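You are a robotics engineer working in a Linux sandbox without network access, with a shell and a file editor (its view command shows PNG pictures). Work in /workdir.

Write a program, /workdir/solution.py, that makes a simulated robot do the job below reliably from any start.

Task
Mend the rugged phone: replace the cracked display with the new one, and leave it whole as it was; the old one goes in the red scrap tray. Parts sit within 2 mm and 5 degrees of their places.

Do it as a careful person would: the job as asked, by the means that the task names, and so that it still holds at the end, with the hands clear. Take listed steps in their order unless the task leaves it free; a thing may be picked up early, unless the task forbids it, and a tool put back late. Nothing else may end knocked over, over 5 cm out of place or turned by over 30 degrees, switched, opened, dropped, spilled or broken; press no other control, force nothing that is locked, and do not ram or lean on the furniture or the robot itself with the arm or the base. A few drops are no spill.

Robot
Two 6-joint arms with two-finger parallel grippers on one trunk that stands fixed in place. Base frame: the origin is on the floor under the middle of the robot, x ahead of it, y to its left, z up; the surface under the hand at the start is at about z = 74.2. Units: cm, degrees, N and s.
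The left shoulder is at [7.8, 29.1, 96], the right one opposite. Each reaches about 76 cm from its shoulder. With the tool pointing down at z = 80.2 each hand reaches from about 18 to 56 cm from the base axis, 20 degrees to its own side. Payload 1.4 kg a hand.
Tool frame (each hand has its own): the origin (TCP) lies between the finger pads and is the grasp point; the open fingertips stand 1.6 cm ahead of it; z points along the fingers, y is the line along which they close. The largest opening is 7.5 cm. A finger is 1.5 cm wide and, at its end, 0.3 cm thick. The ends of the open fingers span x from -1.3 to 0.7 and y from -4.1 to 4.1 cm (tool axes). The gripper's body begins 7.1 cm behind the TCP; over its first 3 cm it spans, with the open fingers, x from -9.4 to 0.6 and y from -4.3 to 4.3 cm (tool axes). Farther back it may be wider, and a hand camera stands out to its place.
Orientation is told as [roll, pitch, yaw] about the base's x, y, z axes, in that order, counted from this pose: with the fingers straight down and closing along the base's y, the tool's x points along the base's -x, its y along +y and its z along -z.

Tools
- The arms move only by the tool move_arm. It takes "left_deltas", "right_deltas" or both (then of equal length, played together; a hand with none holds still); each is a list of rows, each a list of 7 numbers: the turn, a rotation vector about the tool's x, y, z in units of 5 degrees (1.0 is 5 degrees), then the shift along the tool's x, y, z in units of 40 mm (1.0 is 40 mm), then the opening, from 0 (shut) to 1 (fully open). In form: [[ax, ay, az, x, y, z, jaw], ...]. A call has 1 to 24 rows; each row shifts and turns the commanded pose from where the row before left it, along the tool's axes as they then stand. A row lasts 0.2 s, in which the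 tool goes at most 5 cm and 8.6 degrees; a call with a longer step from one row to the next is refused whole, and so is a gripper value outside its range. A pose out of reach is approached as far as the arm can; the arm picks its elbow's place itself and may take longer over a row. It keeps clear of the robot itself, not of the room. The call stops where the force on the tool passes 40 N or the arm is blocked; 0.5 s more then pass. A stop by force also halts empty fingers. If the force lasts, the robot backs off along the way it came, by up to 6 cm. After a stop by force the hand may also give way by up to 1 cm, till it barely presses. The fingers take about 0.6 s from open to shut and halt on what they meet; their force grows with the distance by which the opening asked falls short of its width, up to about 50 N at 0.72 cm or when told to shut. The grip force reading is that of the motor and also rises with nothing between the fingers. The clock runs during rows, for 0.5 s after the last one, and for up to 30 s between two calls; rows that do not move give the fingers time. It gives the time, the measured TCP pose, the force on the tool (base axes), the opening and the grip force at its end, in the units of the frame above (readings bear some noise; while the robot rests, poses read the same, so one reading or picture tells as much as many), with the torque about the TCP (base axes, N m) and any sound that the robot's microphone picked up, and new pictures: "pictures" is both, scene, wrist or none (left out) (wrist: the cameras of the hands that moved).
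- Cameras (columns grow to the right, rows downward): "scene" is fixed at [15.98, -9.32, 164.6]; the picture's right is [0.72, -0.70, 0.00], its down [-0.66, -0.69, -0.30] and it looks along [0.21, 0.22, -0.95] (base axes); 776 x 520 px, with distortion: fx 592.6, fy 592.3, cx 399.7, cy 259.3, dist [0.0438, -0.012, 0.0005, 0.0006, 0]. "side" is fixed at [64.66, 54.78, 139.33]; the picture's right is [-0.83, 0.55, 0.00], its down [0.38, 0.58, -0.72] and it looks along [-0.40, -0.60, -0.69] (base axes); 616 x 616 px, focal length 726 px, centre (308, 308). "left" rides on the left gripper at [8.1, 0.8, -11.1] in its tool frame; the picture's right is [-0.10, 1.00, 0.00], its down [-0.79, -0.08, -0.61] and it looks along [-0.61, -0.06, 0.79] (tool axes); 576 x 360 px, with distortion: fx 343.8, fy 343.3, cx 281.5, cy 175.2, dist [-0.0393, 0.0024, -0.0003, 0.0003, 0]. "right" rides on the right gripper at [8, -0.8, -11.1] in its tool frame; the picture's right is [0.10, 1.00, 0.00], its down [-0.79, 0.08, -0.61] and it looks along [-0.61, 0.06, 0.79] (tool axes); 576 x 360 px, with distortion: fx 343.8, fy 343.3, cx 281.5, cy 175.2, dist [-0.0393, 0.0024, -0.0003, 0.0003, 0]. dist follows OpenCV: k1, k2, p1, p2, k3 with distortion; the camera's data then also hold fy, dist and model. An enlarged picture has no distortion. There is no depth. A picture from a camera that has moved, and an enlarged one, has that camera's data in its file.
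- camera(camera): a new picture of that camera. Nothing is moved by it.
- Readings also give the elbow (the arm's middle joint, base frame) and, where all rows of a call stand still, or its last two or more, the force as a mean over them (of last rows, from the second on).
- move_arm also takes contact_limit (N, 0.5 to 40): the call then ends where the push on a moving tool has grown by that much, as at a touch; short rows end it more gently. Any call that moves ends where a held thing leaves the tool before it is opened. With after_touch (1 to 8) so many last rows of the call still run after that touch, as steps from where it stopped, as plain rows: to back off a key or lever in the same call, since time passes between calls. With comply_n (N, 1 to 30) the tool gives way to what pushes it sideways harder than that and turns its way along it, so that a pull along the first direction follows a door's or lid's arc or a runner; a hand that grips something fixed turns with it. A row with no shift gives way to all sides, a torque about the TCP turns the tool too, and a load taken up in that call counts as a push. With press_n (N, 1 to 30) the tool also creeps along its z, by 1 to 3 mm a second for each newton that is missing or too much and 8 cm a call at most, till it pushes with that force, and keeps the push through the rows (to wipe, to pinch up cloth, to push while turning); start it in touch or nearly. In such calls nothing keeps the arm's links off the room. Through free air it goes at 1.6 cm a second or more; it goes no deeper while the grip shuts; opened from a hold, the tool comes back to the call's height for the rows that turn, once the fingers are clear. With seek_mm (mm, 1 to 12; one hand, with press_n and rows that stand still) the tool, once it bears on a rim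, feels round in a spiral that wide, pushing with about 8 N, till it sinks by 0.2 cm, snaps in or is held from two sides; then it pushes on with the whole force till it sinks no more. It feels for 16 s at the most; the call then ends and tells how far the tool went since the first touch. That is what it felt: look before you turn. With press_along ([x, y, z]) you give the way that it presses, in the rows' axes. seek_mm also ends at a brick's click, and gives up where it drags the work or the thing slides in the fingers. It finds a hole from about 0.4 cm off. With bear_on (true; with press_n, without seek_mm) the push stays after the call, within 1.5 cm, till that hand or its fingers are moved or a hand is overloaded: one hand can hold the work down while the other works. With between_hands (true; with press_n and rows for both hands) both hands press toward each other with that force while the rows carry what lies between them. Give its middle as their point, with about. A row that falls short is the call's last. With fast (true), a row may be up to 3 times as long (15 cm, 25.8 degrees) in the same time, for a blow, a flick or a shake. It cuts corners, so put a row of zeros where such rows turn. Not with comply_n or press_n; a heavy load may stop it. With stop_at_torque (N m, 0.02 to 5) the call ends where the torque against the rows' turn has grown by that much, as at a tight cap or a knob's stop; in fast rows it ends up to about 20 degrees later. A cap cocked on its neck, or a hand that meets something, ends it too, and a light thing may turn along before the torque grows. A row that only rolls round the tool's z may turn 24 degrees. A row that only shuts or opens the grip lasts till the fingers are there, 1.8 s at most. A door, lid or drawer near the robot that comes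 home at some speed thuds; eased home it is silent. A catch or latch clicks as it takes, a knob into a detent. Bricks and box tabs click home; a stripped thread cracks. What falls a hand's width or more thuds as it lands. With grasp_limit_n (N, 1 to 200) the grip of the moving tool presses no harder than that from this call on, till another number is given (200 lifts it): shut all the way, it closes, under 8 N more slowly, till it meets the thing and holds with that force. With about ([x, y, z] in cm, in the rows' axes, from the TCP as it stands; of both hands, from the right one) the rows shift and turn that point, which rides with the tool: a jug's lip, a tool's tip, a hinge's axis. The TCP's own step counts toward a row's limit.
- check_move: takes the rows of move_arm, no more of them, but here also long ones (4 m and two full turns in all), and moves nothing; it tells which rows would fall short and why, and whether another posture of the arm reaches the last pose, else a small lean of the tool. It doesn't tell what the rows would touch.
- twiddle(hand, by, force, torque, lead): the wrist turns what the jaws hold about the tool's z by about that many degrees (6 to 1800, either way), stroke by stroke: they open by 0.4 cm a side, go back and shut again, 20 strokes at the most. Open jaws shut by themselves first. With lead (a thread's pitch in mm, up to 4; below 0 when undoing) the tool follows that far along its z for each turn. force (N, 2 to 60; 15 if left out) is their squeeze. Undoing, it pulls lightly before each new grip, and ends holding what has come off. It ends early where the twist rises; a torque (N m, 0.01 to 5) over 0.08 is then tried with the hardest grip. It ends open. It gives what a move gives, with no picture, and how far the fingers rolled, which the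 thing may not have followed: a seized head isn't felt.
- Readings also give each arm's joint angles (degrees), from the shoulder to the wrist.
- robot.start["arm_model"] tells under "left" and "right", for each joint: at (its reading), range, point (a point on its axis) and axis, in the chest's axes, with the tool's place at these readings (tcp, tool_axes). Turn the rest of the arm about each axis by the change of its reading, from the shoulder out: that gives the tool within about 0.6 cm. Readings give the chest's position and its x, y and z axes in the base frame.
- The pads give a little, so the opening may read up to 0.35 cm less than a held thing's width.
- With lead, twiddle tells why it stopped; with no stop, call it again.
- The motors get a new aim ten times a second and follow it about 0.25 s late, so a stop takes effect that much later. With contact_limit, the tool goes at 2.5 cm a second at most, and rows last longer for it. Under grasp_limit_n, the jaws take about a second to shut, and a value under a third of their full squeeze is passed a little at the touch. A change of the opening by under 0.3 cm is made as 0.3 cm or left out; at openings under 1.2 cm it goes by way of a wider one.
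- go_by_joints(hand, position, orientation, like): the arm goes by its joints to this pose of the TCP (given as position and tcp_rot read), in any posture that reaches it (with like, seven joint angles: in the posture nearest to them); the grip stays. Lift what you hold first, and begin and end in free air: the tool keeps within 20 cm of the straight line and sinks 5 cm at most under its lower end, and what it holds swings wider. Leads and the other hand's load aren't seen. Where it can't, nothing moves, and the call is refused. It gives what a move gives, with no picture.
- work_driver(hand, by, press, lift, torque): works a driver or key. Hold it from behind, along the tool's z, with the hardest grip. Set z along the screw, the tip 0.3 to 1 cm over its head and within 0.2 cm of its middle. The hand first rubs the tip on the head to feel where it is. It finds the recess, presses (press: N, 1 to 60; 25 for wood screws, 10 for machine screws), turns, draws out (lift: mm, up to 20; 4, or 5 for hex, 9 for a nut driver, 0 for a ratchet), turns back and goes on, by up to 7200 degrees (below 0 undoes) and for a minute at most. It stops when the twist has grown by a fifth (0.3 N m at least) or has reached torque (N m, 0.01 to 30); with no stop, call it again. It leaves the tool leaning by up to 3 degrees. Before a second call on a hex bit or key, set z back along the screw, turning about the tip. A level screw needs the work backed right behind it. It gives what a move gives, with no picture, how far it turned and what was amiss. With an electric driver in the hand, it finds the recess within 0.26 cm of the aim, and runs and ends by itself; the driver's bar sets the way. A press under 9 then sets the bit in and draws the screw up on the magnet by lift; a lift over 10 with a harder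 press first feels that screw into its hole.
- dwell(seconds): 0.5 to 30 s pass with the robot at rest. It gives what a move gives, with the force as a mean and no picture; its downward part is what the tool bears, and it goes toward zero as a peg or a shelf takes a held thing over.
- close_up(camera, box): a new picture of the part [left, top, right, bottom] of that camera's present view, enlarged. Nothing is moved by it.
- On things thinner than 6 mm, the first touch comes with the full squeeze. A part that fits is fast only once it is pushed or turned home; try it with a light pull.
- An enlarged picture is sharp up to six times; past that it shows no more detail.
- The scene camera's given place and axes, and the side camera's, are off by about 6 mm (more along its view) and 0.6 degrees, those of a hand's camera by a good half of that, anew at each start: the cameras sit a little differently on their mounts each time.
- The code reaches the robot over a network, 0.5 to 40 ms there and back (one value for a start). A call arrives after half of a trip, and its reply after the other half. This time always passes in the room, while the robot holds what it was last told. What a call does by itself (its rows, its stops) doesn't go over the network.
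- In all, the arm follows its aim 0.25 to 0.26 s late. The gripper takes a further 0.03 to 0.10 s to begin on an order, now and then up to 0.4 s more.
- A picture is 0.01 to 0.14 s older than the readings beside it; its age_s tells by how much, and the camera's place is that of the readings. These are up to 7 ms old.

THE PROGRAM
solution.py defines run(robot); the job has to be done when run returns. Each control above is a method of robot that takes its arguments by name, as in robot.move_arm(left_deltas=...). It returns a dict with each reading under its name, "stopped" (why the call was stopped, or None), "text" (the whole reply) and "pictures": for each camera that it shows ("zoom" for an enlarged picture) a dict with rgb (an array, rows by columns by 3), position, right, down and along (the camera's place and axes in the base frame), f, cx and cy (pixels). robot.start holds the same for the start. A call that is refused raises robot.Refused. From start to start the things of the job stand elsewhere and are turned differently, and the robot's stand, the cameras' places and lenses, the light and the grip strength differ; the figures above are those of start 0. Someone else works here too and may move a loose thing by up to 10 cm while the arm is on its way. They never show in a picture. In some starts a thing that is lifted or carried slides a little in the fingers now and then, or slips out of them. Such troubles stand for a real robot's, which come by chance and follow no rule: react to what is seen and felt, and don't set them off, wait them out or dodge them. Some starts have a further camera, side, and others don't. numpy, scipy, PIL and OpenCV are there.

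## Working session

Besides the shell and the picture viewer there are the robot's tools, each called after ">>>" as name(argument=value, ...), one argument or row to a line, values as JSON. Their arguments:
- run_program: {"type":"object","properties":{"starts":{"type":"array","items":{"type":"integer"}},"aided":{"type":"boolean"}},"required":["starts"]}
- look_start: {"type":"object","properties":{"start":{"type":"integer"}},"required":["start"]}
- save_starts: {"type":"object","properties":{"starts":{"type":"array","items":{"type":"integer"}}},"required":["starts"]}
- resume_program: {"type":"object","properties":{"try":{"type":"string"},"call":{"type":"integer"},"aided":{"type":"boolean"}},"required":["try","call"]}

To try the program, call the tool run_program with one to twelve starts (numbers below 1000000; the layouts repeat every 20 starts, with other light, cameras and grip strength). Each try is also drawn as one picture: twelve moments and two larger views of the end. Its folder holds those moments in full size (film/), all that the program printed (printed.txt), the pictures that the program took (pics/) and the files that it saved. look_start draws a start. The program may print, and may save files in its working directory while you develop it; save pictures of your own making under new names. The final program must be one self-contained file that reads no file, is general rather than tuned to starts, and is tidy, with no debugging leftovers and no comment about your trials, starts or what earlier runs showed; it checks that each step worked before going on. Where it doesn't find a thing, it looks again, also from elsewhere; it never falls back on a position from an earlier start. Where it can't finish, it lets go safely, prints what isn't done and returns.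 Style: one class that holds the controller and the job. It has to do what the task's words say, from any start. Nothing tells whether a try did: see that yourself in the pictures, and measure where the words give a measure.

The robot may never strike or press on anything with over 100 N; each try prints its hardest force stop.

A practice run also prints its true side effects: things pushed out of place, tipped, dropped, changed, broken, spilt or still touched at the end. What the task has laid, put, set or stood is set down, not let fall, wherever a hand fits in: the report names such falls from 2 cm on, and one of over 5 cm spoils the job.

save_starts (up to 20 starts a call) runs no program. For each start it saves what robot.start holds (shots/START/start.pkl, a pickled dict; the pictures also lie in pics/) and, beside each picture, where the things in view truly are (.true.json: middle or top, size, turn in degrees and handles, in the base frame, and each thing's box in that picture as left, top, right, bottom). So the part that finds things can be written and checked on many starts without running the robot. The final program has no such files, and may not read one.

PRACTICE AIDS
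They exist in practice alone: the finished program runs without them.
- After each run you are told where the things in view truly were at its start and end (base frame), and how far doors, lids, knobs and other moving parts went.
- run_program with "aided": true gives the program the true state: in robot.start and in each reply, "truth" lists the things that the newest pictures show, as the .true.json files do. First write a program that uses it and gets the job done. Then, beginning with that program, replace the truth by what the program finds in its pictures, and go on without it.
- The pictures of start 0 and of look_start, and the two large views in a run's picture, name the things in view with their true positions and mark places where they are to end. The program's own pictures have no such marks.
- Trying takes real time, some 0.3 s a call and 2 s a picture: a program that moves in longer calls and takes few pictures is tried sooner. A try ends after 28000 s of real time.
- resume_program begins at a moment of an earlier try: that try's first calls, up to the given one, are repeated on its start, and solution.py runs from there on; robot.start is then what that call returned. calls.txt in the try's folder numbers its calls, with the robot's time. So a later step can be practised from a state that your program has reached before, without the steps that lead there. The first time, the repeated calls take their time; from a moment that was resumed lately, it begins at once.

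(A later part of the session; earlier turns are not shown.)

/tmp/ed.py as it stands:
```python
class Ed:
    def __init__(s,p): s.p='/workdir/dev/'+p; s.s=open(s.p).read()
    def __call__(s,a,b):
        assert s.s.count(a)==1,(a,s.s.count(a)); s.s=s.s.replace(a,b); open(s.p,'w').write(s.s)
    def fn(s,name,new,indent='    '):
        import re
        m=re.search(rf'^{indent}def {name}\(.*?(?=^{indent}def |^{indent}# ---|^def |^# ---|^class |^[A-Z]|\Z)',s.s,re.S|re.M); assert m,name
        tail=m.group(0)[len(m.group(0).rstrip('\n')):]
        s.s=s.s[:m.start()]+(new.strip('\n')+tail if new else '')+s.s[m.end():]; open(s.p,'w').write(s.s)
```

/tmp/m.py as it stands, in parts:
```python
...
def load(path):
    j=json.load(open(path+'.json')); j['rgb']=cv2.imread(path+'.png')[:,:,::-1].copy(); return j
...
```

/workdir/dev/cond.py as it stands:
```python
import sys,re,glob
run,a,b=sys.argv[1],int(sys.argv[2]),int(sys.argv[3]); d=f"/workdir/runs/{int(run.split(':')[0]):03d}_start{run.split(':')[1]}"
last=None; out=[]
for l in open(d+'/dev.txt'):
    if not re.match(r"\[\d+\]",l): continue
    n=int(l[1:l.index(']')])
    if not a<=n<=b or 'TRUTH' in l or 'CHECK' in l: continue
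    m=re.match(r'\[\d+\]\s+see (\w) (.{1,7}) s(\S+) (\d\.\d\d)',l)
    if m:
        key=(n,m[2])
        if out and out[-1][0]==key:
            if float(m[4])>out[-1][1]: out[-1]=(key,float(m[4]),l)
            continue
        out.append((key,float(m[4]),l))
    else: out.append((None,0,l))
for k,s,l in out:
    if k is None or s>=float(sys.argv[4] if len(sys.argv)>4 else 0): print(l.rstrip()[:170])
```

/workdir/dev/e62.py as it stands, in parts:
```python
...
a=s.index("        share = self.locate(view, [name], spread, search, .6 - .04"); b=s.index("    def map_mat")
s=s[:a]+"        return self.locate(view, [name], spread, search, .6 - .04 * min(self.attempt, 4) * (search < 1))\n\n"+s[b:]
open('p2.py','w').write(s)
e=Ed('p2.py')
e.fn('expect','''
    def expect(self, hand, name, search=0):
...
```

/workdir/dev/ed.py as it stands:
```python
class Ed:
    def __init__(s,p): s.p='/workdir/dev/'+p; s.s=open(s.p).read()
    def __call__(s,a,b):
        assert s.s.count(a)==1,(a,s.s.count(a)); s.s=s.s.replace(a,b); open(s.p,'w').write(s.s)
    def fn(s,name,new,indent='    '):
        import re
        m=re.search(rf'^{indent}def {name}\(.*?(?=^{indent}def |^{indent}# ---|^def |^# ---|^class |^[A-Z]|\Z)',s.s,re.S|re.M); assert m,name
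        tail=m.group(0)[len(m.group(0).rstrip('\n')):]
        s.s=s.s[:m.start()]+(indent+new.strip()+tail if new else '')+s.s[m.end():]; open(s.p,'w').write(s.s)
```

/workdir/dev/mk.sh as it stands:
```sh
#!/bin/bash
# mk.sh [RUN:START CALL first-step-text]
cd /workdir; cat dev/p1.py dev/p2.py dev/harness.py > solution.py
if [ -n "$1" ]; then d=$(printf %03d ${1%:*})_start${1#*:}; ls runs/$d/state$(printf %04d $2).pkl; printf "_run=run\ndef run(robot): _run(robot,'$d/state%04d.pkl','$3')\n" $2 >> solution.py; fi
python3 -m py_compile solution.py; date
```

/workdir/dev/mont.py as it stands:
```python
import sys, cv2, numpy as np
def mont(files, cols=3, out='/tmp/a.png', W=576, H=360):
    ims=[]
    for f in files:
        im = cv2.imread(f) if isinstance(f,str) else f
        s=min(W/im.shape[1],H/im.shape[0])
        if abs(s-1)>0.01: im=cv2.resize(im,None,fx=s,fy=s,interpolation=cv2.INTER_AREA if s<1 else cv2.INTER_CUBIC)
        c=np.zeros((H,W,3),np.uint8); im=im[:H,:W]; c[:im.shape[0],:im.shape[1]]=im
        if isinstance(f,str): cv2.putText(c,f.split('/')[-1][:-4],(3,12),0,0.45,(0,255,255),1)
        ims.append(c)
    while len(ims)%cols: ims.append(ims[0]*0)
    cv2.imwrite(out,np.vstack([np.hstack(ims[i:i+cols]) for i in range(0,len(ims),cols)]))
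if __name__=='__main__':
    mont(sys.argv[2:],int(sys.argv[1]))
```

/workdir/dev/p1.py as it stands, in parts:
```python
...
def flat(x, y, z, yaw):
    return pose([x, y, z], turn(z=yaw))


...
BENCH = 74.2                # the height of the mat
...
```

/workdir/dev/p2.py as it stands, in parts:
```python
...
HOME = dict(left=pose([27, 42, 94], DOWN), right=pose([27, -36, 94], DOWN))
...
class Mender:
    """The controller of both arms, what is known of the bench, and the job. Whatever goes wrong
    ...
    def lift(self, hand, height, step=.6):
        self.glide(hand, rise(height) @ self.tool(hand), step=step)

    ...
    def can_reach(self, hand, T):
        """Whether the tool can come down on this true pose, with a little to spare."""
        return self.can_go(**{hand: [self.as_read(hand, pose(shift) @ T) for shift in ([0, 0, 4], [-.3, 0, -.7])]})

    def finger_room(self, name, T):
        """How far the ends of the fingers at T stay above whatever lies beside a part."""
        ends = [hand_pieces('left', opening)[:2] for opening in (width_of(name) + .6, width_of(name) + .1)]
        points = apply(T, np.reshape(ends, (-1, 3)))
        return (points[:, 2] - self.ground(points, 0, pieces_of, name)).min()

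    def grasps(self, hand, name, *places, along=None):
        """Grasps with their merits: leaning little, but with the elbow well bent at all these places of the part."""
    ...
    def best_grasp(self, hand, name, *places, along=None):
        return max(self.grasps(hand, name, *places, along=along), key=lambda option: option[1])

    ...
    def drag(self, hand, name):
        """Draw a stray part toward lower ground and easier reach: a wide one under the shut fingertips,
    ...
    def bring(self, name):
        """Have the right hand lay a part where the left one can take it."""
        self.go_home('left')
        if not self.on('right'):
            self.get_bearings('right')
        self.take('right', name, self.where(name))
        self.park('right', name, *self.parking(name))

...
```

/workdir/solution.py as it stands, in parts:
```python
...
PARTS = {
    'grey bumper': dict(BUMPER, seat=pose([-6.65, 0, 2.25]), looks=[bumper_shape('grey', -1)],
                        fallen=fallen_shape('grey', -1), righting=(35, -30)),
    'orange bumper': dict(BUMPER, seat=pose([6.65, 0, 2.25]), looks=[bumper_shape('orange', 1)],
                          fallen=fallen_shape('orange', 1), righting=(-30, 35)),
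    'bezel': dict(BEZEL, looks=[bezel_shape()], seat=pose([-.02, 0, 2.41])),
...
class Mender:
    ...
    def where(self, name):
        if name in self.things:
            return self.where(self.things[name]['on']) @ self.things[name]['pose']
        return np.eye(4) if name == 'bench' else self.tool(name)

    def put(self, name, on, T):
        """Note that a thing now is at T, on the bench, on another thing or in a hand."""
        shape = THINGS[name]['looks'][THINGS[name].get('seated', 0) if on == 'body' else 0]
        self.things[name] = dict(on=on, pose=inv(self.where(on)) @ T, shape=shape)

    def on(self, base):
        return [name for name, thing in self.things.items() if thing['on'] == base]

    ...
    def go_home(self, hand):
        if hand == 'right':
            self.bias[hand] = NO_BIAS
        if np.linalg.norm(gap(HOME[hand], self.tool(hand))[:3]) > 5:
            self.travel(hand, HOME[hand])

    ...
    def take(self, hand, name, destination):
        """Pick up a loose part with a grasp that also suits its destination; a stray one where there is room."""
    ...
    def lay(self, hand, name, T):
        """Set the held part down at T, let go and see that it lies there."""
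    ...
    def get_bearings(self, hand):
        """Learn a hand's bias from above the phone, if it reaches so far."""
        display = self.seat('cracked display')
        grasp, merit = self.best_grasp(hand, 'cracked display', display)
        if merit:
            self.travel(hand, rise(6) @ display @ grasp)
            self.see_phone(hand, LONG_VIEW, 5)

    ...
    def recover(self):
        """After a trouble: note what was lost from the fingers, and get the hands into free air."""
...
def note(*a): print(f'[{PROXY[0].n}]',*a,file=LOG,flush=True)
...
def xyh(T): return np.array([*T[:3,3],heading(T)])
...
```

>>> run_program(
  starts=[238,219,199,179],
)

```text
start 238: the program ran to its end; ended at 494 s after 385 calls; force stops 0; side effects: none; picture: runs/088_start238/film.png
truly, at the start (base frame, cm): rugged phone body middle [38.0, 4.5, 76.3], turned -90.0 degrees; new display middle [27.8, 15.9, 75.5], turned -53.0 degrees; phone bezel middle [38.0, 4.5, 77.0], turned -90.0 degrees; orange bumper middle [44.6, 4.5, 77.1], turned -90.0 degrees; grey bumper middle [31.3, 4.5, 77.1], turned -90.0 degrees; cracked display middle [38.0, 4.5, 76.8], turned -90.0 degrees; scrap top [38.0, -18.0, 74.6], turned -90.0 degrees; red scrap tray middle [38.0, -18.0, 75.4], turned -90.0 degrees; screen rest middle [27.8, 15.9, 74.7], turned -56.0 degrees; leaflet middle [59.9, 3.3, 87.5], turned -88.0 degrees; purple cloth middle [36.9, -43.2, 75.5], its own corners [[40.0, -36.5, 74.2], [33.8, -41.9, 74.1], [31.2, -53.6, 74.1], [47.6, -42.1, 74.1]], 25% lying open
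truly, at the end (base frame, cm): rugged phone body middle [38.0, 4.6, 76.3], turned -90.0 degrees; new display middle [38.0, 4.6, 76.8], turned -90.0 degrees; display bracket middle [40.7, -4.9, 74.4], turned -90.0 degrees; display bracket middle [30.6, -7.1, 74.4], turned -90.0 degrees; phone bezel middle [37.8, 26.6, 74.5], turned -90.0 degrees; orange bumper middle [37.9, 16.5, 74.9], turned -90.0 degrees; grey bumper middle [41.8, 16.1, 74.9], turned -90.0 degrees; cracked display middle [38.0, -18.1, 74.8], turned -90.0 degrees; scrap top [38.0, -18.0, 74.6], turned -90.0 degrees; purple cloth middle [36.9, -43.2, 75.5], its own corners [[40.0, -36.5, 74.2], [33.8, -41.9, 74.1], [31.2, -53.6, 74.1], [47.6, -42.1, 74.1]], 25% lying open; red scrap tray middle [38.0, -18.0, 75.4], turned -90.0 degrees; screen rest middle [27.8, 15.8, 74.7], turned -56.0 degrees
0 ok ; 6 ok ; 10 right ok ; 16 left ok ; 25 ok ; 35 grey bumper ok ; 90 orange bumper ok ; 140 bezel ok ; 197 near bracket ok ; 221 far bracket ok ; 251 cracked display ok ; Trouble: INJECTED DROP.
288 new display ok 1; 380 ok ; The phone is mended.
calls 385 t 494.0

start 219: the program ran to its end; ended at 458 s after 351 calls; force stops 0; side effects: none; picture: runs/088_start219/film.png
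truly, at the start (base frame, cm): rugged phone body middle [43.0, -0.5, 76.3], turned -90.0 degrees; new display middle [44.5, 12.2, 75.5], turned -101.0 degrees; phone bezel middle [43.0, -0.5, 77.0], turned -90.0 degrees; orange bumper middle [49.6, -0.5, 77.1], turned -90.0 degrees; grey bumper middle [36.4, -0.5, 77.1], turned -90.0 degrees; cracked display middle [43.0, -0.5, 76.8], turned -90.0 degrees; scrap top [43.0, -23.0, 74.6], turned -90.0 degrees; red scrap tray middle [43.0, -23.0, 75.4], turned -90.0 degrees; screen rest middle [44.5, 12.2, 74.7], turned -104.0 degrees; purple cloth middle [41.8, -48.2, 75.5], its own corners [[45.0, -41.5, 74.2], [38.7, -46.9, 74.1], [36.2, -58.6, 74.1], [52.6, -47.1, 74.1]], 25% lying open; leaflet middle [64.8, -8.1, 87.5], turned -94.0 degrees
truly, at the end (base frame, cm): rugged phone body middle [43.0, -0.5, 76.3], turned -90.0 degrees; new display middle [44.5, 12.2, 75.5], turned -101.0 degrees; phone bezel middle [43.0, -0.5, 77.0], turned -90.0 degrees; orange bumper middle [49.7, -0.5, 77.2], turned -93.0 degrees; grey bumper middle [36.4, -0.5, 77.1], turned -91.0 degrees; cracked display middle [43.1, -0.5, 76.8], turned -90.0 degrees; scrap top [43.0, -23.0, 74.6], turned -90.0 degrees; purple cloth middle [41.8, -48.2, 75.5], its own corners [[45.0, -41.5, 74.2], [38.7, -46.9, 74.1], [36.2, -58.6, 74.1], [52.6, -47.1, 74.1]], 25% lying open; red scrap tray middle [43.0, -23.0, 75.4], turned -90.0 degrees; screen rest middle [44.5, 12.2, 74.7], turned -104.0 degrees
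0 ok ; 6 ok ; 10 right ok ; 16 left ok ; 23 ok ; 29 grey bumper ok ; 87 orange bumper ok ; Trouble: stopped in row 2 (left hand): the arm was blocked; the commanded pose is now the measured one.
Trouble: stopped in row 2 (left hand): the arm was blocked; the commanded pose is now the measured one.
147 orange bumper ok 2; 312 grey bumper ok ; 346 ok ; The phone is mended.
calls 351 t 458.3

start 199: the program ran to its end; ended at 383 s after 302 calls; force stops 0; side effects: none; picture: runs/088_start199/film.png
truly, at the start (base frame, cm): rugged phone body middle [43.0, -0.5, 76.3], turned -90.0 degrees; new display middle [44.5, 12.2, 75.5], turned -101.0 degrees; phone bezel middle [43.0, -0.5, 77.0], turned -90.0 degrees; orange bumper middle [49.6, -0.5, 77.1], turned -90.0 degrees; grey bumper middle [36.4, -0.5, 77.1], turned -90.0 degrees; cracked display middle [43.0, -0.5, 76.8], turned -90.0 degrees; scrap top [43.0, -23.0, 74.6], turned -90.0 degrees; red scrap tray middle [43.0, -23.0, 75.4], turned -90.0 degrees; screen rest middle [44.5, 12.2, 74.7], turned -104.0 degrees; leaflet middle [64.8, -8.1, 87.5], turned -94.0 degrees; purple cloth middle [41.8, -48.2, 75.5], its own corners [[45.0, -41.5, 74.2], [38.7, -46.9, 74.1], [36.2, -58.6, 74.1], [52.6, -47.1, 74.1]], 25% lying open
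truly, at the end (base frame, cm): rugged phone body middle [43.0, -0.5, 76.3], turned -90.0 degrees; new display middle [44.5, 12.2, 75.5], turned -101.0 degrees; phone bezel middle [43.0, -0.5, 76.9], turned -89.0 degrees; orange bumper middle [49.7, -0.5, 77.1], turned -89.0 degrees; grey bumper middle [36.4, -0.5, 77.1], turned -89.0 degrees; cracked display middle [43.1, -0.5, 76.8], turned -90.0 degrees; scrap top [42.7, -23.5, 74.6], turned -91.0 degrees; purple cloth middle [41.8, -48.2, 75.5], its own corners [[45.0, -41.5, 74.2], [38.7, -46.9, 74.1], [36.2, -58.6, 74.1], [52.6, -47.1, 74.1]], 25% lying open; red scrap tray middle [42.7, -23.5, 75.4], turned -91.0 degrees; screen rest middle [44.5, 12.2, 74.7], turned -104.0 degrees
0 ok ; 6 ok ; 10 right ok ; 16 left ok ; 23 ok ; 29 grey bumper ok ; 79 orange bumper ok ; Trouble: the orange bumper was not where it had been.
167 orange bumper ok 1; 258 grey bumper ok ; 297 ok ; The phone is mended.
calls 302 t 382.6

start 179: the program ran to its end; ended at 385 s after 294 calls; force stops 0; side effects: none; picture: runs/088_start179/film.png
truly, at the start (base frame, cm): rugged phone body middle [43.0, -0.5, 76.3], turned -90.0 degrees; new display middle [44.5, 12.2, 75.5], turned -101.0 degrees; phone bezel middle [43.0, -0.5, 77.0], turned -90.0 degrees; orange bumper middle [49.6, -0.5, 77.1], turned -90.0 degrees; grey bumper middle [36.4, -0.5, 77.1], turned -90.0 degrees; cracked display middle [43.0, -0.5, 76.8], turned -90.0 degrees; scrap top [43.0, -23.0, 74.6], turned -90.0 degrees; red scrap tray middle [43.0, -23.0, 75.4], turned -90.0 degrees; screen rest middle [44.5, 12.2, 74.7], turned -104.0 degrees; purple cloth middle [41.8, -48.2, 75.5], its own corners [[45.0, -41.5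, 74.2], [38.7, -46.9, 74.1], [36.2, -58.6, 74.1], [52.6, -47.1, 74.1]], 25% lying open; leaflet middle [64.8, -8.1, 87.5], turned -94.0 degrees
truly, at the end (base frame, cm): rugged phone body middle [43.0, -0.5, 76.3], turned -90.0 degrees; new display middle [44.5, 12.2, 75.5], turned -101.0 degrees; phone bezel middle [43.0, -0.5, 76.9], turned -90.0 degrees; orange bumper middle [49.7, -0.5, 77.1], turned -88.0 degrees; grey bumper middle [36.4, -0.5, 77.1], turned -89.0 degrees; cracked display middle [43.0, -0.5, 76.8], turned -90.0 degrees; scrap top [43.0, -23.0, 74.6], turned -90.0 degrees; purple cloth middle [41.8, -48.2, 75.5], its own corners [[45.0, -41.5, 74.2], [38.7, -46.9, 74.1], [36.2, -58.6, 74.1], [52.6, -47.1, 74.1]], 25% lying open; red scrap tray middle [43.0, -23.0, 75.4], turned -90.0 degrees; screen rest middle [44.5, 12.2, 74.7], turned -104.0 degrees
0 ok ; 6 ok ; 10 right ok ; 16 left ok ; 23 ok ; 29 grey bumper ok ; 79 orange bumper ok ; Trouble: the orange bumper was not where it had been.
161 orange bumper ok 1; 247 grey bumper ok ; 289 ok ; The phone is mended.
calls 294 t 385.2
```

```bash
cd /workdir; python3 dev/cond.py 88:238 288 380 2 | cut -c1-160 | head -14; for s in 219 199 179; do echo "== $s"; python3 dev/cond.py 88:$s 79 312 2 | cut -c1-170 | head -44; done
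```

```text
[288] =====  new display t=401
[301]   grasp new display w=4.9 lean 0 held [ 0.15 -0.    0.02 -0.08 -0.25 -0.  ]
[303]   measure_hold new display [-3.08  0.01  1.85]
[304] DROP new display at 6.3
[304] STOPPED INJECTED DROP
[306] TROUBLE in command INJECTED DROP
[306]   lose new display [34.63  9.11 77.06 15.1 ]
[319]   inspect new display 0.93 [31.74 11.9  75.08 30.  ]
[319]   seek new display [31.74 11.9  75.08 30.  ] tilt [-11.54  -3.6 ]
[334]   grasp new display w=4.92 lean -4 held [-0.1   0.    0.24 -0.33  0.15  0.  ]
[347]   lay new display [27.8  16.38 75.11 37.21] -> [27.61 16.44 75.13 36.95]
[359]   grasp new display w=4.9 lean -0 held [-0.06  0.   -0.    0.03  0.13 -0.  ]
[361]   measure_hold new display [-2.94  0.02  1.86]
[366]   align new display (0, 0.4) -> [-0.04  0.43]
== 219
[87]   lay grey bumper [35.4  22.6  74.2  -0.07] -> [34.98 22.54 73.99  1.47]
[87] ===== remove orange bumper t=130
[92]   plan_pull orange bumper at -0.3 lean 21 hold 0.6 strength 10.4 q [ 29.  44. 131. -48.  77. 100.] apart 2.6
[116]   grasp orange bumper w=6.55 lean 21 held [-0.06  0.   -0.01 -0.33  0.25 -0.  ]
[122]   hold_down tip [1.03 0.62 2.87] want [0.55 0.3  2.95] F [0.8, 0.3, 7.2]
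[123] HEARD pop
[140]   lay orange bumper [ 31.8  13.6  74.2 -60. ] -> [ 31.44  13.49  74.14 -58.92]
[145] TROUBLE in take the orange bumper was out of reach
[145] FAR failed the orange bumper was out of reach
[147] =====  orange bumper t=225
[155]   inspect orange bumper 1.00 [ 31.4   13.47  74.29 -61.22]
[155]   seek orange bumper [ 31.4   13.47  74.29 -61.22] tilt [-3.19 -0.88]
[167]   grasp orange bumper w=6.36 lean -1 held [-0.   -0.    0.32  0.39 -0.64 -0.  ]
[179]   lay orange bumper [ 31.8  13.6  74.2 -60. ] -> [ 31.67  13.52  74.41 -58.17]
[193]   grasp orange bumper w=6.41 lean 25 held [-0.12  0.    0.01  0.4   0.04  0.  ]
[195]   measure_hold orange bumper [0.61 0.   2.02]
[204]   align orange bumper (np.float64(0.35), 0) -> [ 0.37 -0.03]
[205]   lower orange bumper [0.29 0.04 0.67 0.41 0.05 0.07]
[214] STOPPED stopped in row 2 (left hand): the arm was blocked; the commanded pose is now the measured one
[216] TROUBLE in command stopped in row 2 (left hand): the arm was blocked; the commanded pose is now the measured one
[230]   lay orange bumper [ 31.8  13.6  74.2 -60. ] -> [ 31.48  13.42  74.44 -61.06]
[243]   grasp orange bumper w=6.38 lean 25 held [-0.1   0.    0.03  0.06 -0.51 -0.  ]
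[245]   measure_hold orange bumper [0.59 0.   2.03]
[262]   align orange bumper (np.float64(0.35), 0) -> [0.37 0.05]
[263]   lower orange bumper [ 0.36  0.06  0.95  0.64 -0.36  0.07]
[265]   hook_on orange bumper (0.35, 0.5, 0.25) False [ 0.05  0.03  0.46 -0.01 -0.52  0.24] F [3.2, -2.1, 9.0]
[274]   align orange bumper (np.float64(0.35), 0) -> [ 0.36 -0.09]
[275]   lower orange bumper [ 0.3  -0.06  0.74  0.08  0.24  0.11]
[277]   hook_on orange bumper (0.35, 0.8, 0.45) False [-0.25 -0.06  0.49 -0.27 -0.25 -0.13] F [4.8, -3.4, 3.5]
[280]   align orange bumper (np.float64(0.55), 0) -> [ 0.53 -0.01]
[281]   lower orange bumper [ 0.46  0.04  1.12 -0.23 -0.1  -0.1 ]
[283]   hook_on orange bumper (0.55, 0.65, 0.65) False [-0.17 -0.06  0.57 -0.18 -0.86 -0.05] F [-1.9, 1.7, 5.8]
[286]   align orange bumper (np.float64(0.7), 0) -> [ 0.72 -0.05]
[287]   lower orange bumper [ 0.61  0.03  0.65  0.05  0.19 -0.08]
[289]   hook_on orange bumper (0.7, 0.5, 0.1) False [ 0.45 -0.07  0.49 -0.28 -0.74  0.18] F [2.4, -2.9, 6.9]
[295]   align orange bumper (np.float64(0.2), 0) -> [ 0.2  -0.02]
[296]   lower orange bumper [ 0.15 -0.06  0.81 -0.23  0.31 -0.28]
[305] HEARD snap
[305] STOPPED stopped in row 2 (left hand): the arm was blocked; the commanded pose is now the measured one
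[307] TROUBLE in command stopped in row 2 (left hand): the arm was blocked; the commanded pose is now the measured one
[312]   sits orange bumper True [ 0.  0.  0.  0. -0. -0.] []
[312] =====  grey bumper t=414
== 199
[79]   lay grey bumper [ 34.8  -11.    74.2   -0.16] -> [ 34.95 -10.88  74.58  -0.47]
[79] ===== remove orange bumper t=119
[84]   plan_pull orange bumper at -0.3 lean 21 hold 0.6 strength 10.5 q [ 28.  45. 131. -49.  76. 100.] apart 2.6
[107]   grasp orange bumper w=6.55 lean 21 held [ 0.06  0.   -0.05 -0.11 -0.24 -0.  ]
[114]   hold_down tip [1.22 0.68 2.91] want [0.64 0.35 2.95] F [-0.8, 0.5, 7.7]
[115] HEARD pop
[132]   lay orange bumper [ 42.   -10.4   74.2   -0.16] -> [ 41.86 -10.35  74.41  -0.65]
[155]   grasp orange bumper w=6.34 lean 0 held [-0.03 -0.   -0.01 -0.1  -0.02  0.  ]
[164]   lay orange bumper [ 48.  -13.   74.2 -20. ] -> [ 47.98 -13.04  74.21 -19.93]
[167] FAR orange bumper [ 48.  -13.   74.2 -20. ]
[167] =====  orange bumper t=243
[172]   lose orange bumper [ 41.86 -10.35  74.2   -0.65]
[172] TROUBLE in expect the orange bumper was not where it had been
[183]   inspect orange bumper 0.98 [ 47.67 -12.22  74.09 -19.86]
[183]   seek orange bumper [ 47.67 -12.22  74.09 -19.86] tilt [-0.42 -0.99]
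[206]   grasp orange bumper w=6.34 lean 29 held [-0.03 -0.    0.32  0.08 -0.51  0.  ]
[218]   lay orange bumper [ 43.2  -10.4   74.2   -0.16] -> [ 43.18 -10.23  74.24  -0.78]
[232]   grasp orange bumper w=6.32 lean 30 held [ 0.04 -0.   -0.05  0.11 -0.17  0.  ]
[234]   measure_hold orange bumper [0.53 0.01 2.14]
[244]   align orange bumper (np.float64(0.35), 0) -> [ 0.33 -0.03]
[245]   lower orange bumper [ 0.17  0.08  0.69  0.42  0.33 -0.1 ]
[252] HEARD snap, pop
[253] HEARD snap
[254]   press orange bumper True [ 0.04 -0.02 -0.   -0.4  -1.09 -0.09]
[254]   hook_on orange bumper (0.35, 0.5, 0.25) True [ 0.04 -0.02 -0.   -0.4  -1.09 -0.09] F [-0.7, 0.4, 2.1]
[258]   sits orange bumper True [ 0. -0.  0. -0. -0.  0.] []
[258] =====  grey bumper t=337
[272]   grasp grey bumper w=6.32 lean 15 held [ 0.01 -0.   -0.11  0.13  0.02  0.  ]
[274]   measure_hold grey bumper [ 0.3  -0.    2.19]
[285]   align grey bumper (np.float64(-0.35), 0) -> [-0.26 -0.09]
[286]   lower grey bumper [-0.33  0.    0.77 -0.24  0.06 -0.11]
[292] HEARD snap
[293]   press grey bumper True [ 0.08  0.08  0.04  0.39  0.21 -0.22]
[293]   hook_on grey bumper (0.35, 0.5, 0.25) True [ 0.08  0.08  0.04  0.39  0.21 -0.22] F [-0.6, 0.5, 2.9]
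[297]   sits grey bumper True [-0.  0. -0. -0. -0.  0.] []
[297] ===== withdraw t=375
== 179
[79]   lay grey bumper [ 34.2  -11.    74.2   -0.12] -> [ 34.37 -10.94  74.53  -0.44]
[79] ===== remove orange bumper t=123
[85]   plan_pull orange bumper at -0.3 lean 21 hold 0.6 strength 10.7 q [ 28.  44. 135. -52.  77. 100.] apart 2.7
[105]   grasp orange bumper w=6.56 lean 21 held [ 0.01  0.    0.03 -0.26  0.06 -0.  ]
[109] HEARD pop
[110]   hold_down tip [1.11 0.93 3.13] want [0.55 0.48 2.95] F [-2.6, -1.0, 5.0]
[127]   lay orange bumper [ 42.   -11.    74.2   -0.12] -> [ 42.2  -10.94  74.41  -1.02]
[149]   grasp orange bumper w=6.34 lean -0 held [-0.02 -0.   -0.01 -0.94 -0.45  0.  ]
[158]   lay orange bumper [ 48.  -13.   74.2 -20. ] -> [ 47.88 -13.04  74.24 -20.02]
[161] FAR orange bumper [ 48.  -13.   74.2 -20. ]
[161] =====  orange bumper t=243
[166]   lose orange bumper [ 42.2  -10.94  74.2   -1.02]
[166] TROUBLE in expect the orange bumper was not where it had been
[178]   inspect orange bumper 0.98 [ 47.37 -12.33  74.06 -19.51]
[178]   seek orange bumper [ 47.37 -12.33  74.06 -19.51] tilt [-0.3  -1.54]
[197]   grasp orange bumper w=6.34 lean 28 held [ 0.21 -0.    0.4  -0.18 -1.2   0.  ]
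[209]   lay orange bumper [ 43.2  -11.    74.2   -0.12] -> [ 43.15 -10.81  74.32  -1.39]
[220]   grasp orange bumper w=6.34 lean 30 held [ 0.06  0.    0.04  0.19 -0.18 -0.  ]
[222]   measure_hold orange bumper [0.43 0.   2.03]
[234]   align orange bumper (np.float64(0.35), 0) -> [ 0.38 -0.1 ]
[235]   lower orange bumper [ 0.19  0.04  0.55 -0.43  0.79  0.1 ]
[242] HEARD snap
[243]   press orange bumper True [ 0.02  0.01 -0.04 -0.26 -0.35  0.06]
[243]   hook_on orange bumper (0.35, 0.5, 0.25) True [ 0.02  0.01 -0.04 -0.26 -0.35  0.06] F [-0.4, 1.1, 2.9]
[244] HEARD pop
[245] HEARD snap
[247]   sits orange bumper True [ 0. -0.  0. -0. -0.  0.] []
[247] =====  grey bumper t=336
[266]   grasp grey bumper w=6.34 lean 15 held [ 0.02  0.    0.07  0.06 -0.17 -0.  ]
[268]   measure_hold grey bumper [ 0.29 -0.    2.07]
[276]   align grey bumper (np.float64(-0.35), 0) -> [-0.33  0.01]
[277]   lower grey bumper [-0.41  0.05  0.79  0.    0.53  0.29]
[284] HEARD snap
[285]   press grey bumper True [ 0.11  0.03  0.05  0.08  0.32 -0.18]
[285]   hook_on grey bumper (0.35, 0.5, 0.25) True [ 0.11  0.03  0.05  0.08  0.32 -0.18] F [-1.5, 1.4, 1.8]
[289]   sits grey bumper True [ 0.  0.  0. -0.  0.  0.] []
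[289] ===== withdraw t=377
```

```bash
cd /workdir/runs/086_start410259/pics; rm -f /tmp/a.png; python3 - <<'EOF'
import sys,json,cv2,numpy as np
sys.path.insert(0,'/workdir/dev')
from mont import mont
for n in (1037,1056,1074,1109,1131,1149,1167,1195):
    im=cv2.imread(f'{n}_scene.png').astype(float); j=json.load(open(f'{n}_scene.json'))
    if n==1037: print({k:v for k,v in j.items() if k in('position','f','cx','cy')}, list(j))
    b,g,r=np.moveaxis(im,-1,0); m=(r>1.5*g)&(g>1.7*b)&(r>90)
    v,u=np.nonzero(m); f=j.get('f',j.get('fx'))
    d=np.outer((u-j['cx'])/f,j['right'])+np.outer((v-j['cy'])/f,j['down'])+j['along']
    p=np.array(j['position'])+d*((75.2-j['position'][2])/d[:,2])[:,None]
    p=p[(p[:,1]<-5)&(p[:,1]>-20)&(p[:,0]<58)]
    w,V=np.linalg.eigh(np.cov(p[:,:2].T)); print(n,p.mean(0).round(1),len(p),(np.degrees(np.arctan2(V[1,1],V[0,1]))%180-90).round())
mont([f'{n}_zoom.png' for n in (1030,1038,1057,1075,1083,1091,1110,1132,1150,1168,1196,1222)],4,W=400,H=254)
EOF
```

```text
{'position': [-4.8, -26.16, 193.68], 'f': 701.0, 'cx': 399.7, 'cy': 259.3} ['position', 'right', 'down', 'along', 'f', 'cx', 'cy', 'fy', 'dist', 'model', 'age_s']
1037 [ 49.9 -12.   75.2] 289 3.0
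1056 [ 46.8 -10.1  75.2] 287 23.0
1074 [ 43.5 -11.9  75.2] 293 22.0
1109 [ 45.8 -11.8  75.2] 296 22.0
1131 [ 42.5 -11.9  75.2] 296 23.0
1149 [ 44.5 -12.3  75.2] 298 21.0
1167 [ 46.7 -12.4  75.2] 278 24.0
1195 [ 48.5 -12.8  75.2] 275 -19.0
```

View /tmp/a.png

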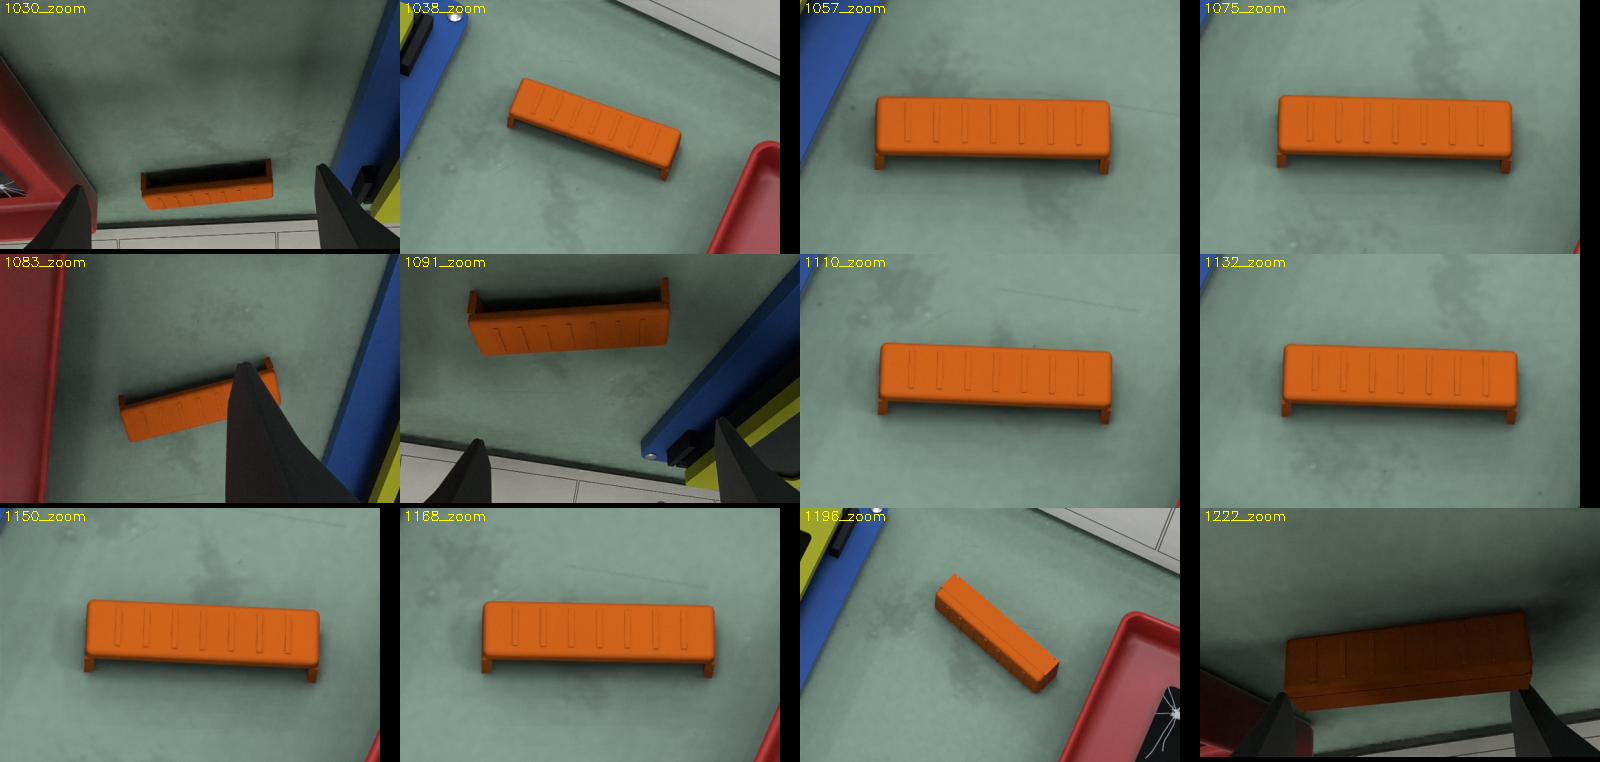

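```bash
cd /workdir/dev; cat > t90.py <<'EOF'
import pickle,numpy as np,sys,types,glob
src=open('p1.py').read()+open('p2.py').read(); exec(src)
st=pickle.load(open(sorted(glob.glob('/workdir/shots/19/start.pkl'))[0],'rb'))
class R: start=st; Refused=Exception
m=Mender(R()); m.__dict__.update(pickle.load(open('/workdir/runs/088_start199/state0167.pkl','rb')))
for x,y,yaw in [(48,-12,3),(50,-12,3),(52,-12,3),(54,-12,0),(45,-10,23),(41.5,-11.5,22),(44,-11.5,22),(48,-12,-19),(46,-12,10),(35,-18,0),(30,-18,10)]:
    T=flat(x,y,BENCH,yaw); print(x,y,yaw,[(round(m.best_grasp(h,'orange bumper',T)[1]),round(np.degrees(np.arcsin(m.best_grasp(h,'orange bumper',T)[0][0,2])))) for h in HOME])
EOF
python3 t90.py
```

```text
48 -12 3 [(0, -25), (57, 0)]
50 -12 3 [(0, -25), (56, 5)]
52 -12 3 [(0, -25), (54, 15)]
54 -12 0 [(0, -25), (52, 20)]
45 -10 23 [(0, -25), (58, 0)]
41.5 -11.5 22 [(31, 30), (58, 0)]
44 -11.5 22 [(0, -25), (58, 0)]
48 -12 -19 [(29, 30), (58, 0)]
46 -12 10 [(0, -25), (58, 0)]
35 -18 0 [(31, 30), (58, 0)]
30 -18 10 [(0, -25), (58, 0)]
```

```bash
cd /workdir/dev; ./mk.sh; cat >> ../solution.py <<'EOF'
_p2=Mender.persist
def far(m,name,x,y,yaw):
    was=m.where(name); T=flat(x,y,BENCH,yaw); m.go_home('left'); m.get_bearings('right'); m.take('right',name,T); m.lay('right',name,T); m.go_home('right')
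    m.put(name,'bench',was); m.spot.pop(name,None); note('FAR',name,xyh(T))
def persist2(m,step,*a):
    if not a or a[0] not in PARTS: return _p2(m,step,*a)
    if 'bumper' not in a[0]: return True
    if a[0] in m.on('bench'):
        k=int(m.where('grey bumper')[0,3]*100)%2 if a[0]=='orange bumper' else 0
        try: far(m,a[0],*([(51,-12,3),(45,-10.5,23)][k] if a[0]=='orange bumper' else (44.5,-11,22)))
        except RuntimeError as e: note('FAR failed',e); m.recover()
    return _p2(m,step,*a)
Mender.persist=persist2
EOF
python3 -m py_compile ../solution.py && echo OK
```

```text
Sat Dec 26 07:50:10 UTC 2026
OK
```

>>> run_program(
  starts=[199,179],
)

```text
start 199: the program ran to its end; ended at 587 s after 482 calls; force stops 0; side effects: none; picture: runs/089_start199/film.png
truly, at the start (base frame, cm): rugged phone body middle [43.0, -0.5, 76.3], turned -90.0 degrees; new display middle [44.5, 12.2, 75.5], turned -101.0 degrees; phone bezel middle [43.0, -0.5, 77.0], turned -90.0 degrees; orange bumper middle [49.6, -0.5, 77.1], turned -90.0 degrees; grey bumper middle [36.4, -0.5, 77.1], turned -90.0 degrees; cracked display middle [43.0, -0.5, 76.8], turned -90.0 degrees; scrap top [43.0, -23.0, 74.6], turned -90.0 degrees; red scrap tray middle [43.0, -23.0, 75.4], turned -90.0 degrees; screen rest middle [44.5, 12.2, 74.7], turned -104.0 degrees; leaflet middle [64.8, -8.1, 87.5], turned -94.0 degrees; purple cloth middle [41.8, -48.2, 75.5], its own corners [[45.0, -41.5, 74.2], [38.7, -46.9, 74.1], [36.2, -58.6, 74.1], [52.6, -47.1, 74.1]], 25% lying open
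truly, at the end (base frame, cm): rugged phone body middle [43.0, -0.5, 76.3], turned -90.0 degrees; new display middle [44.5, 12.2, 75.5], turned -101.0 degrees; phone bezel middle [43.0, -0.5, 76.9], turned -90.0 degrees; orange bumper middle [49.7, -0.5, 77.1], turned -92.0 degrees; grey bumper middle [36.4, -0.5, 77.1], turned -90.0 degrees; cracked display middle [43.1, -0.5, 76.8], turned -90.0 degrees; scrap top [43.0, -23.0, 74.6], turned -90.0 degrees; purple cloth middle [41.8, -48.2, 75.5], its own corners [[45.0, -41.5, 74.2], [38.7, -46.9, 74.1], [36.2, -58.6, 74.1], [52.6, -47.1, 74.1]], 25% lying open; red scrap tray middle [43.0, -23.0, 75.4], turned -90.0 degrees; screen rest middle [44.5, 12.2, 74.7], turned -104.0 degrees
0 ok ; 6 ok ; 10 right ok ; 16 left ok ; 23 ok ; 29 grey bumper ok ; 81 orange bumper ok ; Trouble: the orange bumper was not where it had been.
Trouble: the left arm cannot reach that far.
Trouble: the orange bumper was out of reach.
175 orange bumper ok 3; Trouble: the grey bumper was not where it had been.
Trouble: the left arm cannot reach that far.
Trouble: the grey bumper was out of reach.
Trouble: the grey bumper was not where it had been.
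340 grey bumper ok 4; 477 ok ; The phone is mended.
calls 482 t 586.9

start 179: the program ran to its end; ended at 549 s after 434 calls; force stops 0; side effects: none; picture: runs/089_start179/film.png
truly, at the start (base frame, cm): rugged phone body middle [43.0, -0.5, 76.3], turned -90.0 degrees; new display middle [44.5, 12.2, 75.5], turned -101.0 degrees; phone bezel middle [43.0, -0.5, 77.0], turned -90.0 degrees; orange bumper middle [49.6, -0.5, 77.1], turned -90.0 degrees; grey bumper middle [36.4, -0.5, 77.1], turned -90.0 degrees; cracked display middle [43.0, -0.5, 76.8], turned -90.0 degrees; scrap top [43.0, -23.0, 74.6], turned -90.0 degrees; red scrap tray middle [43.0, -23.0, 75.4], turned -90.0 degrees; screen rest middle [44.5, 12.2, 74.7], turned -104.0 degrees; purple cloth middle [41.8, -48.2, 75.5], its own corners [[45.0, -41.5, 74.2], [38.7, -46.9, 74.1], [36.2, -58.6, 74.1], [52.6, -47.1, 74.1]], 25% lying open; leaflet middle [64.8, -8.1, 87.5], turned -94.0 degrees
truly, at the end (base frame, cm): rugged phone body middle [43.0, -0.5, 76.3], turned -90.0 degrees; new display middle [44.5, 12.2, 75.5], turned -101.0 degrees; phone bezel middle [43.0, -0.5, 77.0], turned -90.0 degrees; orange bumper middle [49.7, -0.5, 77.1], turned -90.0 degrees; grey bumper middle [36.4, -0.5, 77.1], turned -91.0 degrees; cracked display middle [43.0, -0.5, 76.8], turned -90.0 degrees; scrap top [43.0, -23.0, 74.6], turned -90.0 degrees; purple cloth middle [41.8, -48.2, 75.5], its own corners [[45.0, -41.5, 74.2], [38.7, -46.9, 74.1], [36.2, -58.6, 74.1], [52.6, -47.1, 74.1]], 25% lying open; red scrap tray middle [43.0, -23.0, 75.4], turned -90.0 degrees; screen rest middle [44.5, 12.2, 74.7], turned -104.0 degrees
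0 ok ; 6 ok ; 10 right ok ; 16 left ok ; 23 ok ; 29 grey bumper ok ; 81 orange bumper ok ; Trouble: the orange bumper was not where it had been.
Trouble: the orange bumper was not where it had been.
162 orange bumper ok 2; Trouble: the grey bumper was not where it had been.
Trouble: the grey bumper was out of reach.
Trouble: the grey bumper was not where it had been.
293 grey bumper ok 3; 429 ok ; The phone is mended.
calls 434 t 548.8
```

```bash
cd /workdir; for s in 199 179; do echo "== $s"; python3 dev/cond.py 89:$s 135 480 2 | grep -v -E "align|lower|hook_on|HEARD|press|measure_hold|sits" | cut -c1-150; done
```

```text
== 199
[138]   lay orange bumper [ 42.   -10.4   74.2   -0.16] -> [ 41.94 -10.24  74.44  -0.76]
[164]   grasp orange bumper w=6.34 lean -0 held [-0.03 -0.    0.02 -0.2   0.16 -0.  ]
[172]   lay orange bumper [ 45.  -10.5  74.2  23. ] -> [ 45.21 -10.73  74.21  23.67]
[175] FAR orange bumper [ 45.  -10.5  74.2  23. ]
[175] =====  orange bumper t=244
[180]   lose orange bumper [ 41.94 -10.24  74.2   -0.76]
[180] TROUBLE in expect the orange bumper was not where it had been
[187]   inspect orange bumper 1.00 [ 44.69 -10.3   74.33  22.13]
[187]   seek orange bumper [ 44.69 -10.3   74.33  22.13] tilt [-1.67  1.95]
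[193] TROUBLE in glide the left arm cannot reach that far
[200]   inspect orange bumper 1.00 [ 44.69 -10.3   74.32  22.15]
[200]   seek orange bumper [ 44.69 -10.3   74.32  22.15] tilt [-1.61  1.96]
[219]   grasp orange bumper w=6.34 lean 2 held [ 0.01  0.    0.39 -0.02 -0.25  0.  ]
[231]   lay orange bumper [ 41.4  -10.4   74.2   -0.16] -> [ 41.48 -10.54  74.6    0.29]
[231]   bring orange bumper [ 41.48 -10.54  74.6    0.29]
[231] TROUBLE in take the orange bumper was out of reach
[257]   grasp orange bumper w=6.38 lean 30 held [-0.14  0.    0.01  0.2   0.96 -0.  ]
[329]   grasp grey bumper w=6.34 lean -0 held [-0.04  0.   -0.03 -0.46  0.62 -0.  ]
[337]   lay grey bumper [ 44.5 -11.   74.2  22. ] -> [ 44.69 -11.01  74.46  23.35]
[340] FAR grey bumper [ 44.5 -11.   74.2  22. ]
[340] =====  grey bumper t=431
[345]   lose grey bumper [ 35.32 -10.21  74.2   -0.72]
[345] TROUBLE in expect the grey bumper was not where it had been
[352]   inspect grey bumper 1.00 [ 44.23 -10.63  74.33  20.96]
[352]   seek grey bumper [ 44.23 -10.63  74.33  20.96] tilt [-1.96  0.92]
[358] TROUBLE in glide the left arm cannot reach that far
[365]   inspect grey bumper 1.00 [ 44.23 -10.63  74.33  20.94]
[365]   seek grey bumper [ 44.23 -10.63  74.33  20.94] tilt [-2.01  0.9 ]
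[388]   grasp grey bumper w=6.34 lean 1 held [-0.07  0.    0.32  0.13  0.95  0.  ]
[401]   lay grey bumper [31.8  11.2  74.2  -0.16] -> [31.45 11.14 75.46 -2.79]
[401]   bring grey bumper [31.45 11.14 75.46 -2.79]
[401] TROUBLE in take the grey bumper was out of reach
[411]   lose grey bumper [31.45 11.14 74.2  -2.79]
[411] TROUBLE in expect the grey bumper was not where it had been
[422]   inspect grey bumper 0.90 [31.67  8.85 74.88  0.58]
[422]   seek grey bumper [31.67  8.85 74.88  0.58] tilt [-3.35  4.02]
[434]   grasp grey bumper w=6.34 lean 4 held [ 0.02  0.    0.32 -0.01 -0.1   0.  ]
[446]   lay grey bumper [31.8  11.2  74.2  -0.16] -> [31.49 11.23 74.73 -0.29]
[457]   grasp grey bumper w=6.34 lean 0 held [ 0.11  0.    0.02 -0.13  0.06  0.  ]
[477] ===== withdraw t=579
== 179
[151]   grasp orange bumper w=6.34 lean 10 held [-0.06  0.   -0.11 -0.02  0.06 -0.  ]
[159]   lay orange bumper [ 51.  -12.   74.2   3. ] -> [ 51.1  -11.95  74.67   3.69]
[162] FAR orange bumper [ 51.  -12.   74.2   3. ]
[162] =====  orange bumper t=241
[167]   lose orange bumper [ 41.5  -10.93  74.2   -0.48]
[167] TROUBLE in expect the orange bumper was not where it had been
[174]   inspect orange bumper 1.00 [ 50.4  -11.42  74.26   4.01]
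[174]   seek orange bumper [ 50.4  -11.42  74.26   4.01] tilt [0.2  3.21]
[183]   lose orange bumper [ 50.4  -11.42  74.2    4.01]
[183] TROUBLE in expect the orange bumper was not where it had been
[195]   inspect orange bumper 0.98 [ 42.34 -11.14  74.63 -10.03]
[195]   seek orange bumper [ 42.34 -11.14  74.63 -10.03] tilt [-0.59 -0.41]
[213]   grasp orange bumper w=6.34 lean 30 held [-0.19  0.    0.29  0.45 -0.36  0.  ]
[225]   lay orange bumper [33.6  12.4  74.2  -0.12] -> [33.42 12.59 74.76 -0.24]
[237]   grasp orange bumper w=6.34 lean 25 held [ 0.01  0.    0.03 -0.06 -0.17 -0.  ]
[282]   grasp grey bumper w=6.34 lean -0 held [-0.19  0.   -0.02 -0.13  0.49 -0.  ]
[290]   lay grey bumper [ 44.5 -11.   74.2  22. ] -> [ 44.7  -10.97  74.42  23.08]
[293] FAR grey bumper [ 44.5 -11.   74.2  22. ]
[293] =====  grey bumper t=390
[298]   lose grey bumper [ 34.64 -10.85  74.2   -0.36]
[298] TROUBLE in expect the grey bumper was not where it had been
[310]   inspect grey bumper 0.93 [ 44.35 -10.5   74.35  22.49]
[310]   seek grey bumper [ 44.35 -10.5   74.35  22.49] tilt [-1.06 -1.42]
[337]   grasp grey bumper w=6.34 lean -1 held [ 0.07  0.    0.19 -0.72 -0.45 -0.  ]
[350]   lay grey bumper [31.2  10.   74.2  -0.12] -> [31.18 10.2  74.88 -1.34]
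[350]   bring grey bumper [31.18 10.2  74.88 -1.34]
[350] TROUBLE in take the grey bumper was out of reach
[359]   lose grey bumper [31.18 10.2  74.2  -1.34]
[359] TROUBLE in expect the grey bumper was not where it had been
[370]   inspect grey bumper 0.90 [31.56  8.14 74.71  2.01]
[370]   seek grey bumper [31.56  8.14 74.71  2.01] tilt [-3.71  2.6 ]
[382]   grasp grey bumper w=6.34 lean 3 held [ 0.08  0.    0.28  0.51  0.13 -0.  ]
[394]   lay grey bumper [31.2  10.   74.2  -0.12] -> [30.91 10.01 74.2   1.07]
[406]   grasp grey bumper w=6.34 lean -0 held [ 0.07  0.   -0.06 -0.03  0.13  0.  ]
[429] ===== withdraw t=541
```

```bash
cd /workdir/dev; cat > e66.py <<'EOF'
from ed import Ed
e=Ed('p2.py')
e.fn('take','''    def take(self, hand, name, destination):
        """Pick up a loose part with a grasp that also suits its destination; a stray one where there is room.
        A stray part that is out of reach is brought by the right hand, or dragged nearer."""
        if self.things[name]['on'] == hand:
            return
        T, stray = self.where(name), name in self.astray
        helped = stray and hand == 'left' and self.best_grasp('right', name, T)[1] > 40
        least = min(24 + 2 * self.attempt, 34) * helped
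        alongs = [None] + [0, -2, 2, -4, 4] * (stray and PARTS[name]['size'][0] > 4)
        options = [(merit + 100 * min(self.finger_room(name, T @ grasp), 0) * stray - 2 * rank, grasp)
                   for rank, along in enumerate(alongs)
                   for grasp, merit in self.grasps(hand, name, T, destination, along=along) if merit > least]
        for _, grasp in sorted(options, key=lambda option: -option[0]):
            if self.can_reach(hand, T @ grasp):
                self.grasp(hand, name, grasp)
                return self.lift(hand, 1.3, .4)
        if helped:
            self.bring(name)
        elif stray:
            self.drag(hand, name)
        elif self.things[name]['on'] == 'bench':
            self.astray.add(name)
        raise RuntimeError(f'the {name} was out of reach')
''')
e("for self.attempt in range(9):","for self.attempt in range(12):")
e("1.2, .6 - .04 * self.attempt)):","1.2, .6 - .04 * min(self.attempt, 8))):")
EOF
PYTHONPATH=. python3 e66.py; cd /workdir; cat dev/p1.py dev/p2.py > solution.py; python3 -m py_compile solution.py && echo OK; awk 'length>120' solution.py; grep -n -A48 "def take(self" solution.py; python3 -m pyflakes solution.py 2>/dev/null | head
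```

```text
OK
1462:    def take(self, hand, name, destination):
1463-        """Pick up a loose part with a grasp that also suits its destination; a stray one where there is room.
1464-        A stray part that is out of reach is brought by the right hand, or dragged nearer."""
1465-        if self.things[name]['on'] == hand:
1466-            return
1467-        T, stray = self.where(name), name in self.astray
1468-        helped = stray and hand == 'left' and self.best_grasp('right', name, T)[1] > 40
1469-        least = min(24 + 2 * self.attempt, 34) * helped
1470-        alongs = [None] + [0, -2, 2, -4, 4] * (stray and PARTS[name]['size'][0] > 4)
1471-        options = [(merit + 100 * min(self.finger_room(name, T @ grasp), 0) * stray - 2 * rank, grasp)
1472-                   for rank, along in enumerate(alongs)
1473-                   for grasp, merit in self.grasps(hand, name, T, destination, along=along) if merit > least]
1474-        for _, grasp in sorted(options, key=lambda option: -option[0]):
1475-            if self.can_reach(hand, T @ grasp):
1476-                self.grasp(hand, name, grasp)
1477-                return self.lift(hand, 1.3, .4)
1478-        if helped:
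1479-            self.bring(name)
1480-        elif stray:
1481-            self.drag(hand, name)
1482-        elif self.things[name]['on'] == 'bench':
1483-            self.astray.add(name)
1484-        raise RuntimeError(f'the {name} was out of reach')
1485-
1486-    def bring(self, name):
1487-        """Have the right hand lay a part where the left one can take it."""
1488-        self.go_home('left')
1489-        if not self.on('right'):
1490-            self.get_bearings('right')
1491-        self.take('right', name, self.where(name))
1492-        self.park('right', name, *self.parking(name))
1493-
1494-    def lay(self, hand, name, T):
1495-        """Set the held part down at T, let go and see that it lies there."""
1496-        goal = T @ inv(self.things[name]['pose'])
1497-        self.travel(hand, rise(1.2) @ goal)
1498-        self.glide(hand, rise(-.7) @ goal, step=.3)
1499-        self.relax(hand)
1500-        self.put(name, 'bench', flat(*self.where(name)[:2, 3], T[2, 3], heading(self.where(name))))
1501-        self.astray.discard(name)
1502-        self.grip(hand, PARTS[name]['opening'])
1503-        self.lift(hand, PARTS[name]['size'][2] + 2)
1504-        self.expect(hand, name, 1.3)
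1505-
1506-    def park(self, hand, name, near, suits):
1507-        """Lay the held part on the nearest free mat that suits."""
1508-        def usable(T):
1509-            choosy = self.choosy(name, T)
1510-            bend = min(self.bend(hand, pose(shift) @ T @ held) for shift in ([0, 0, 0], [-choosy, 0, -1.5 * choosy]))
```

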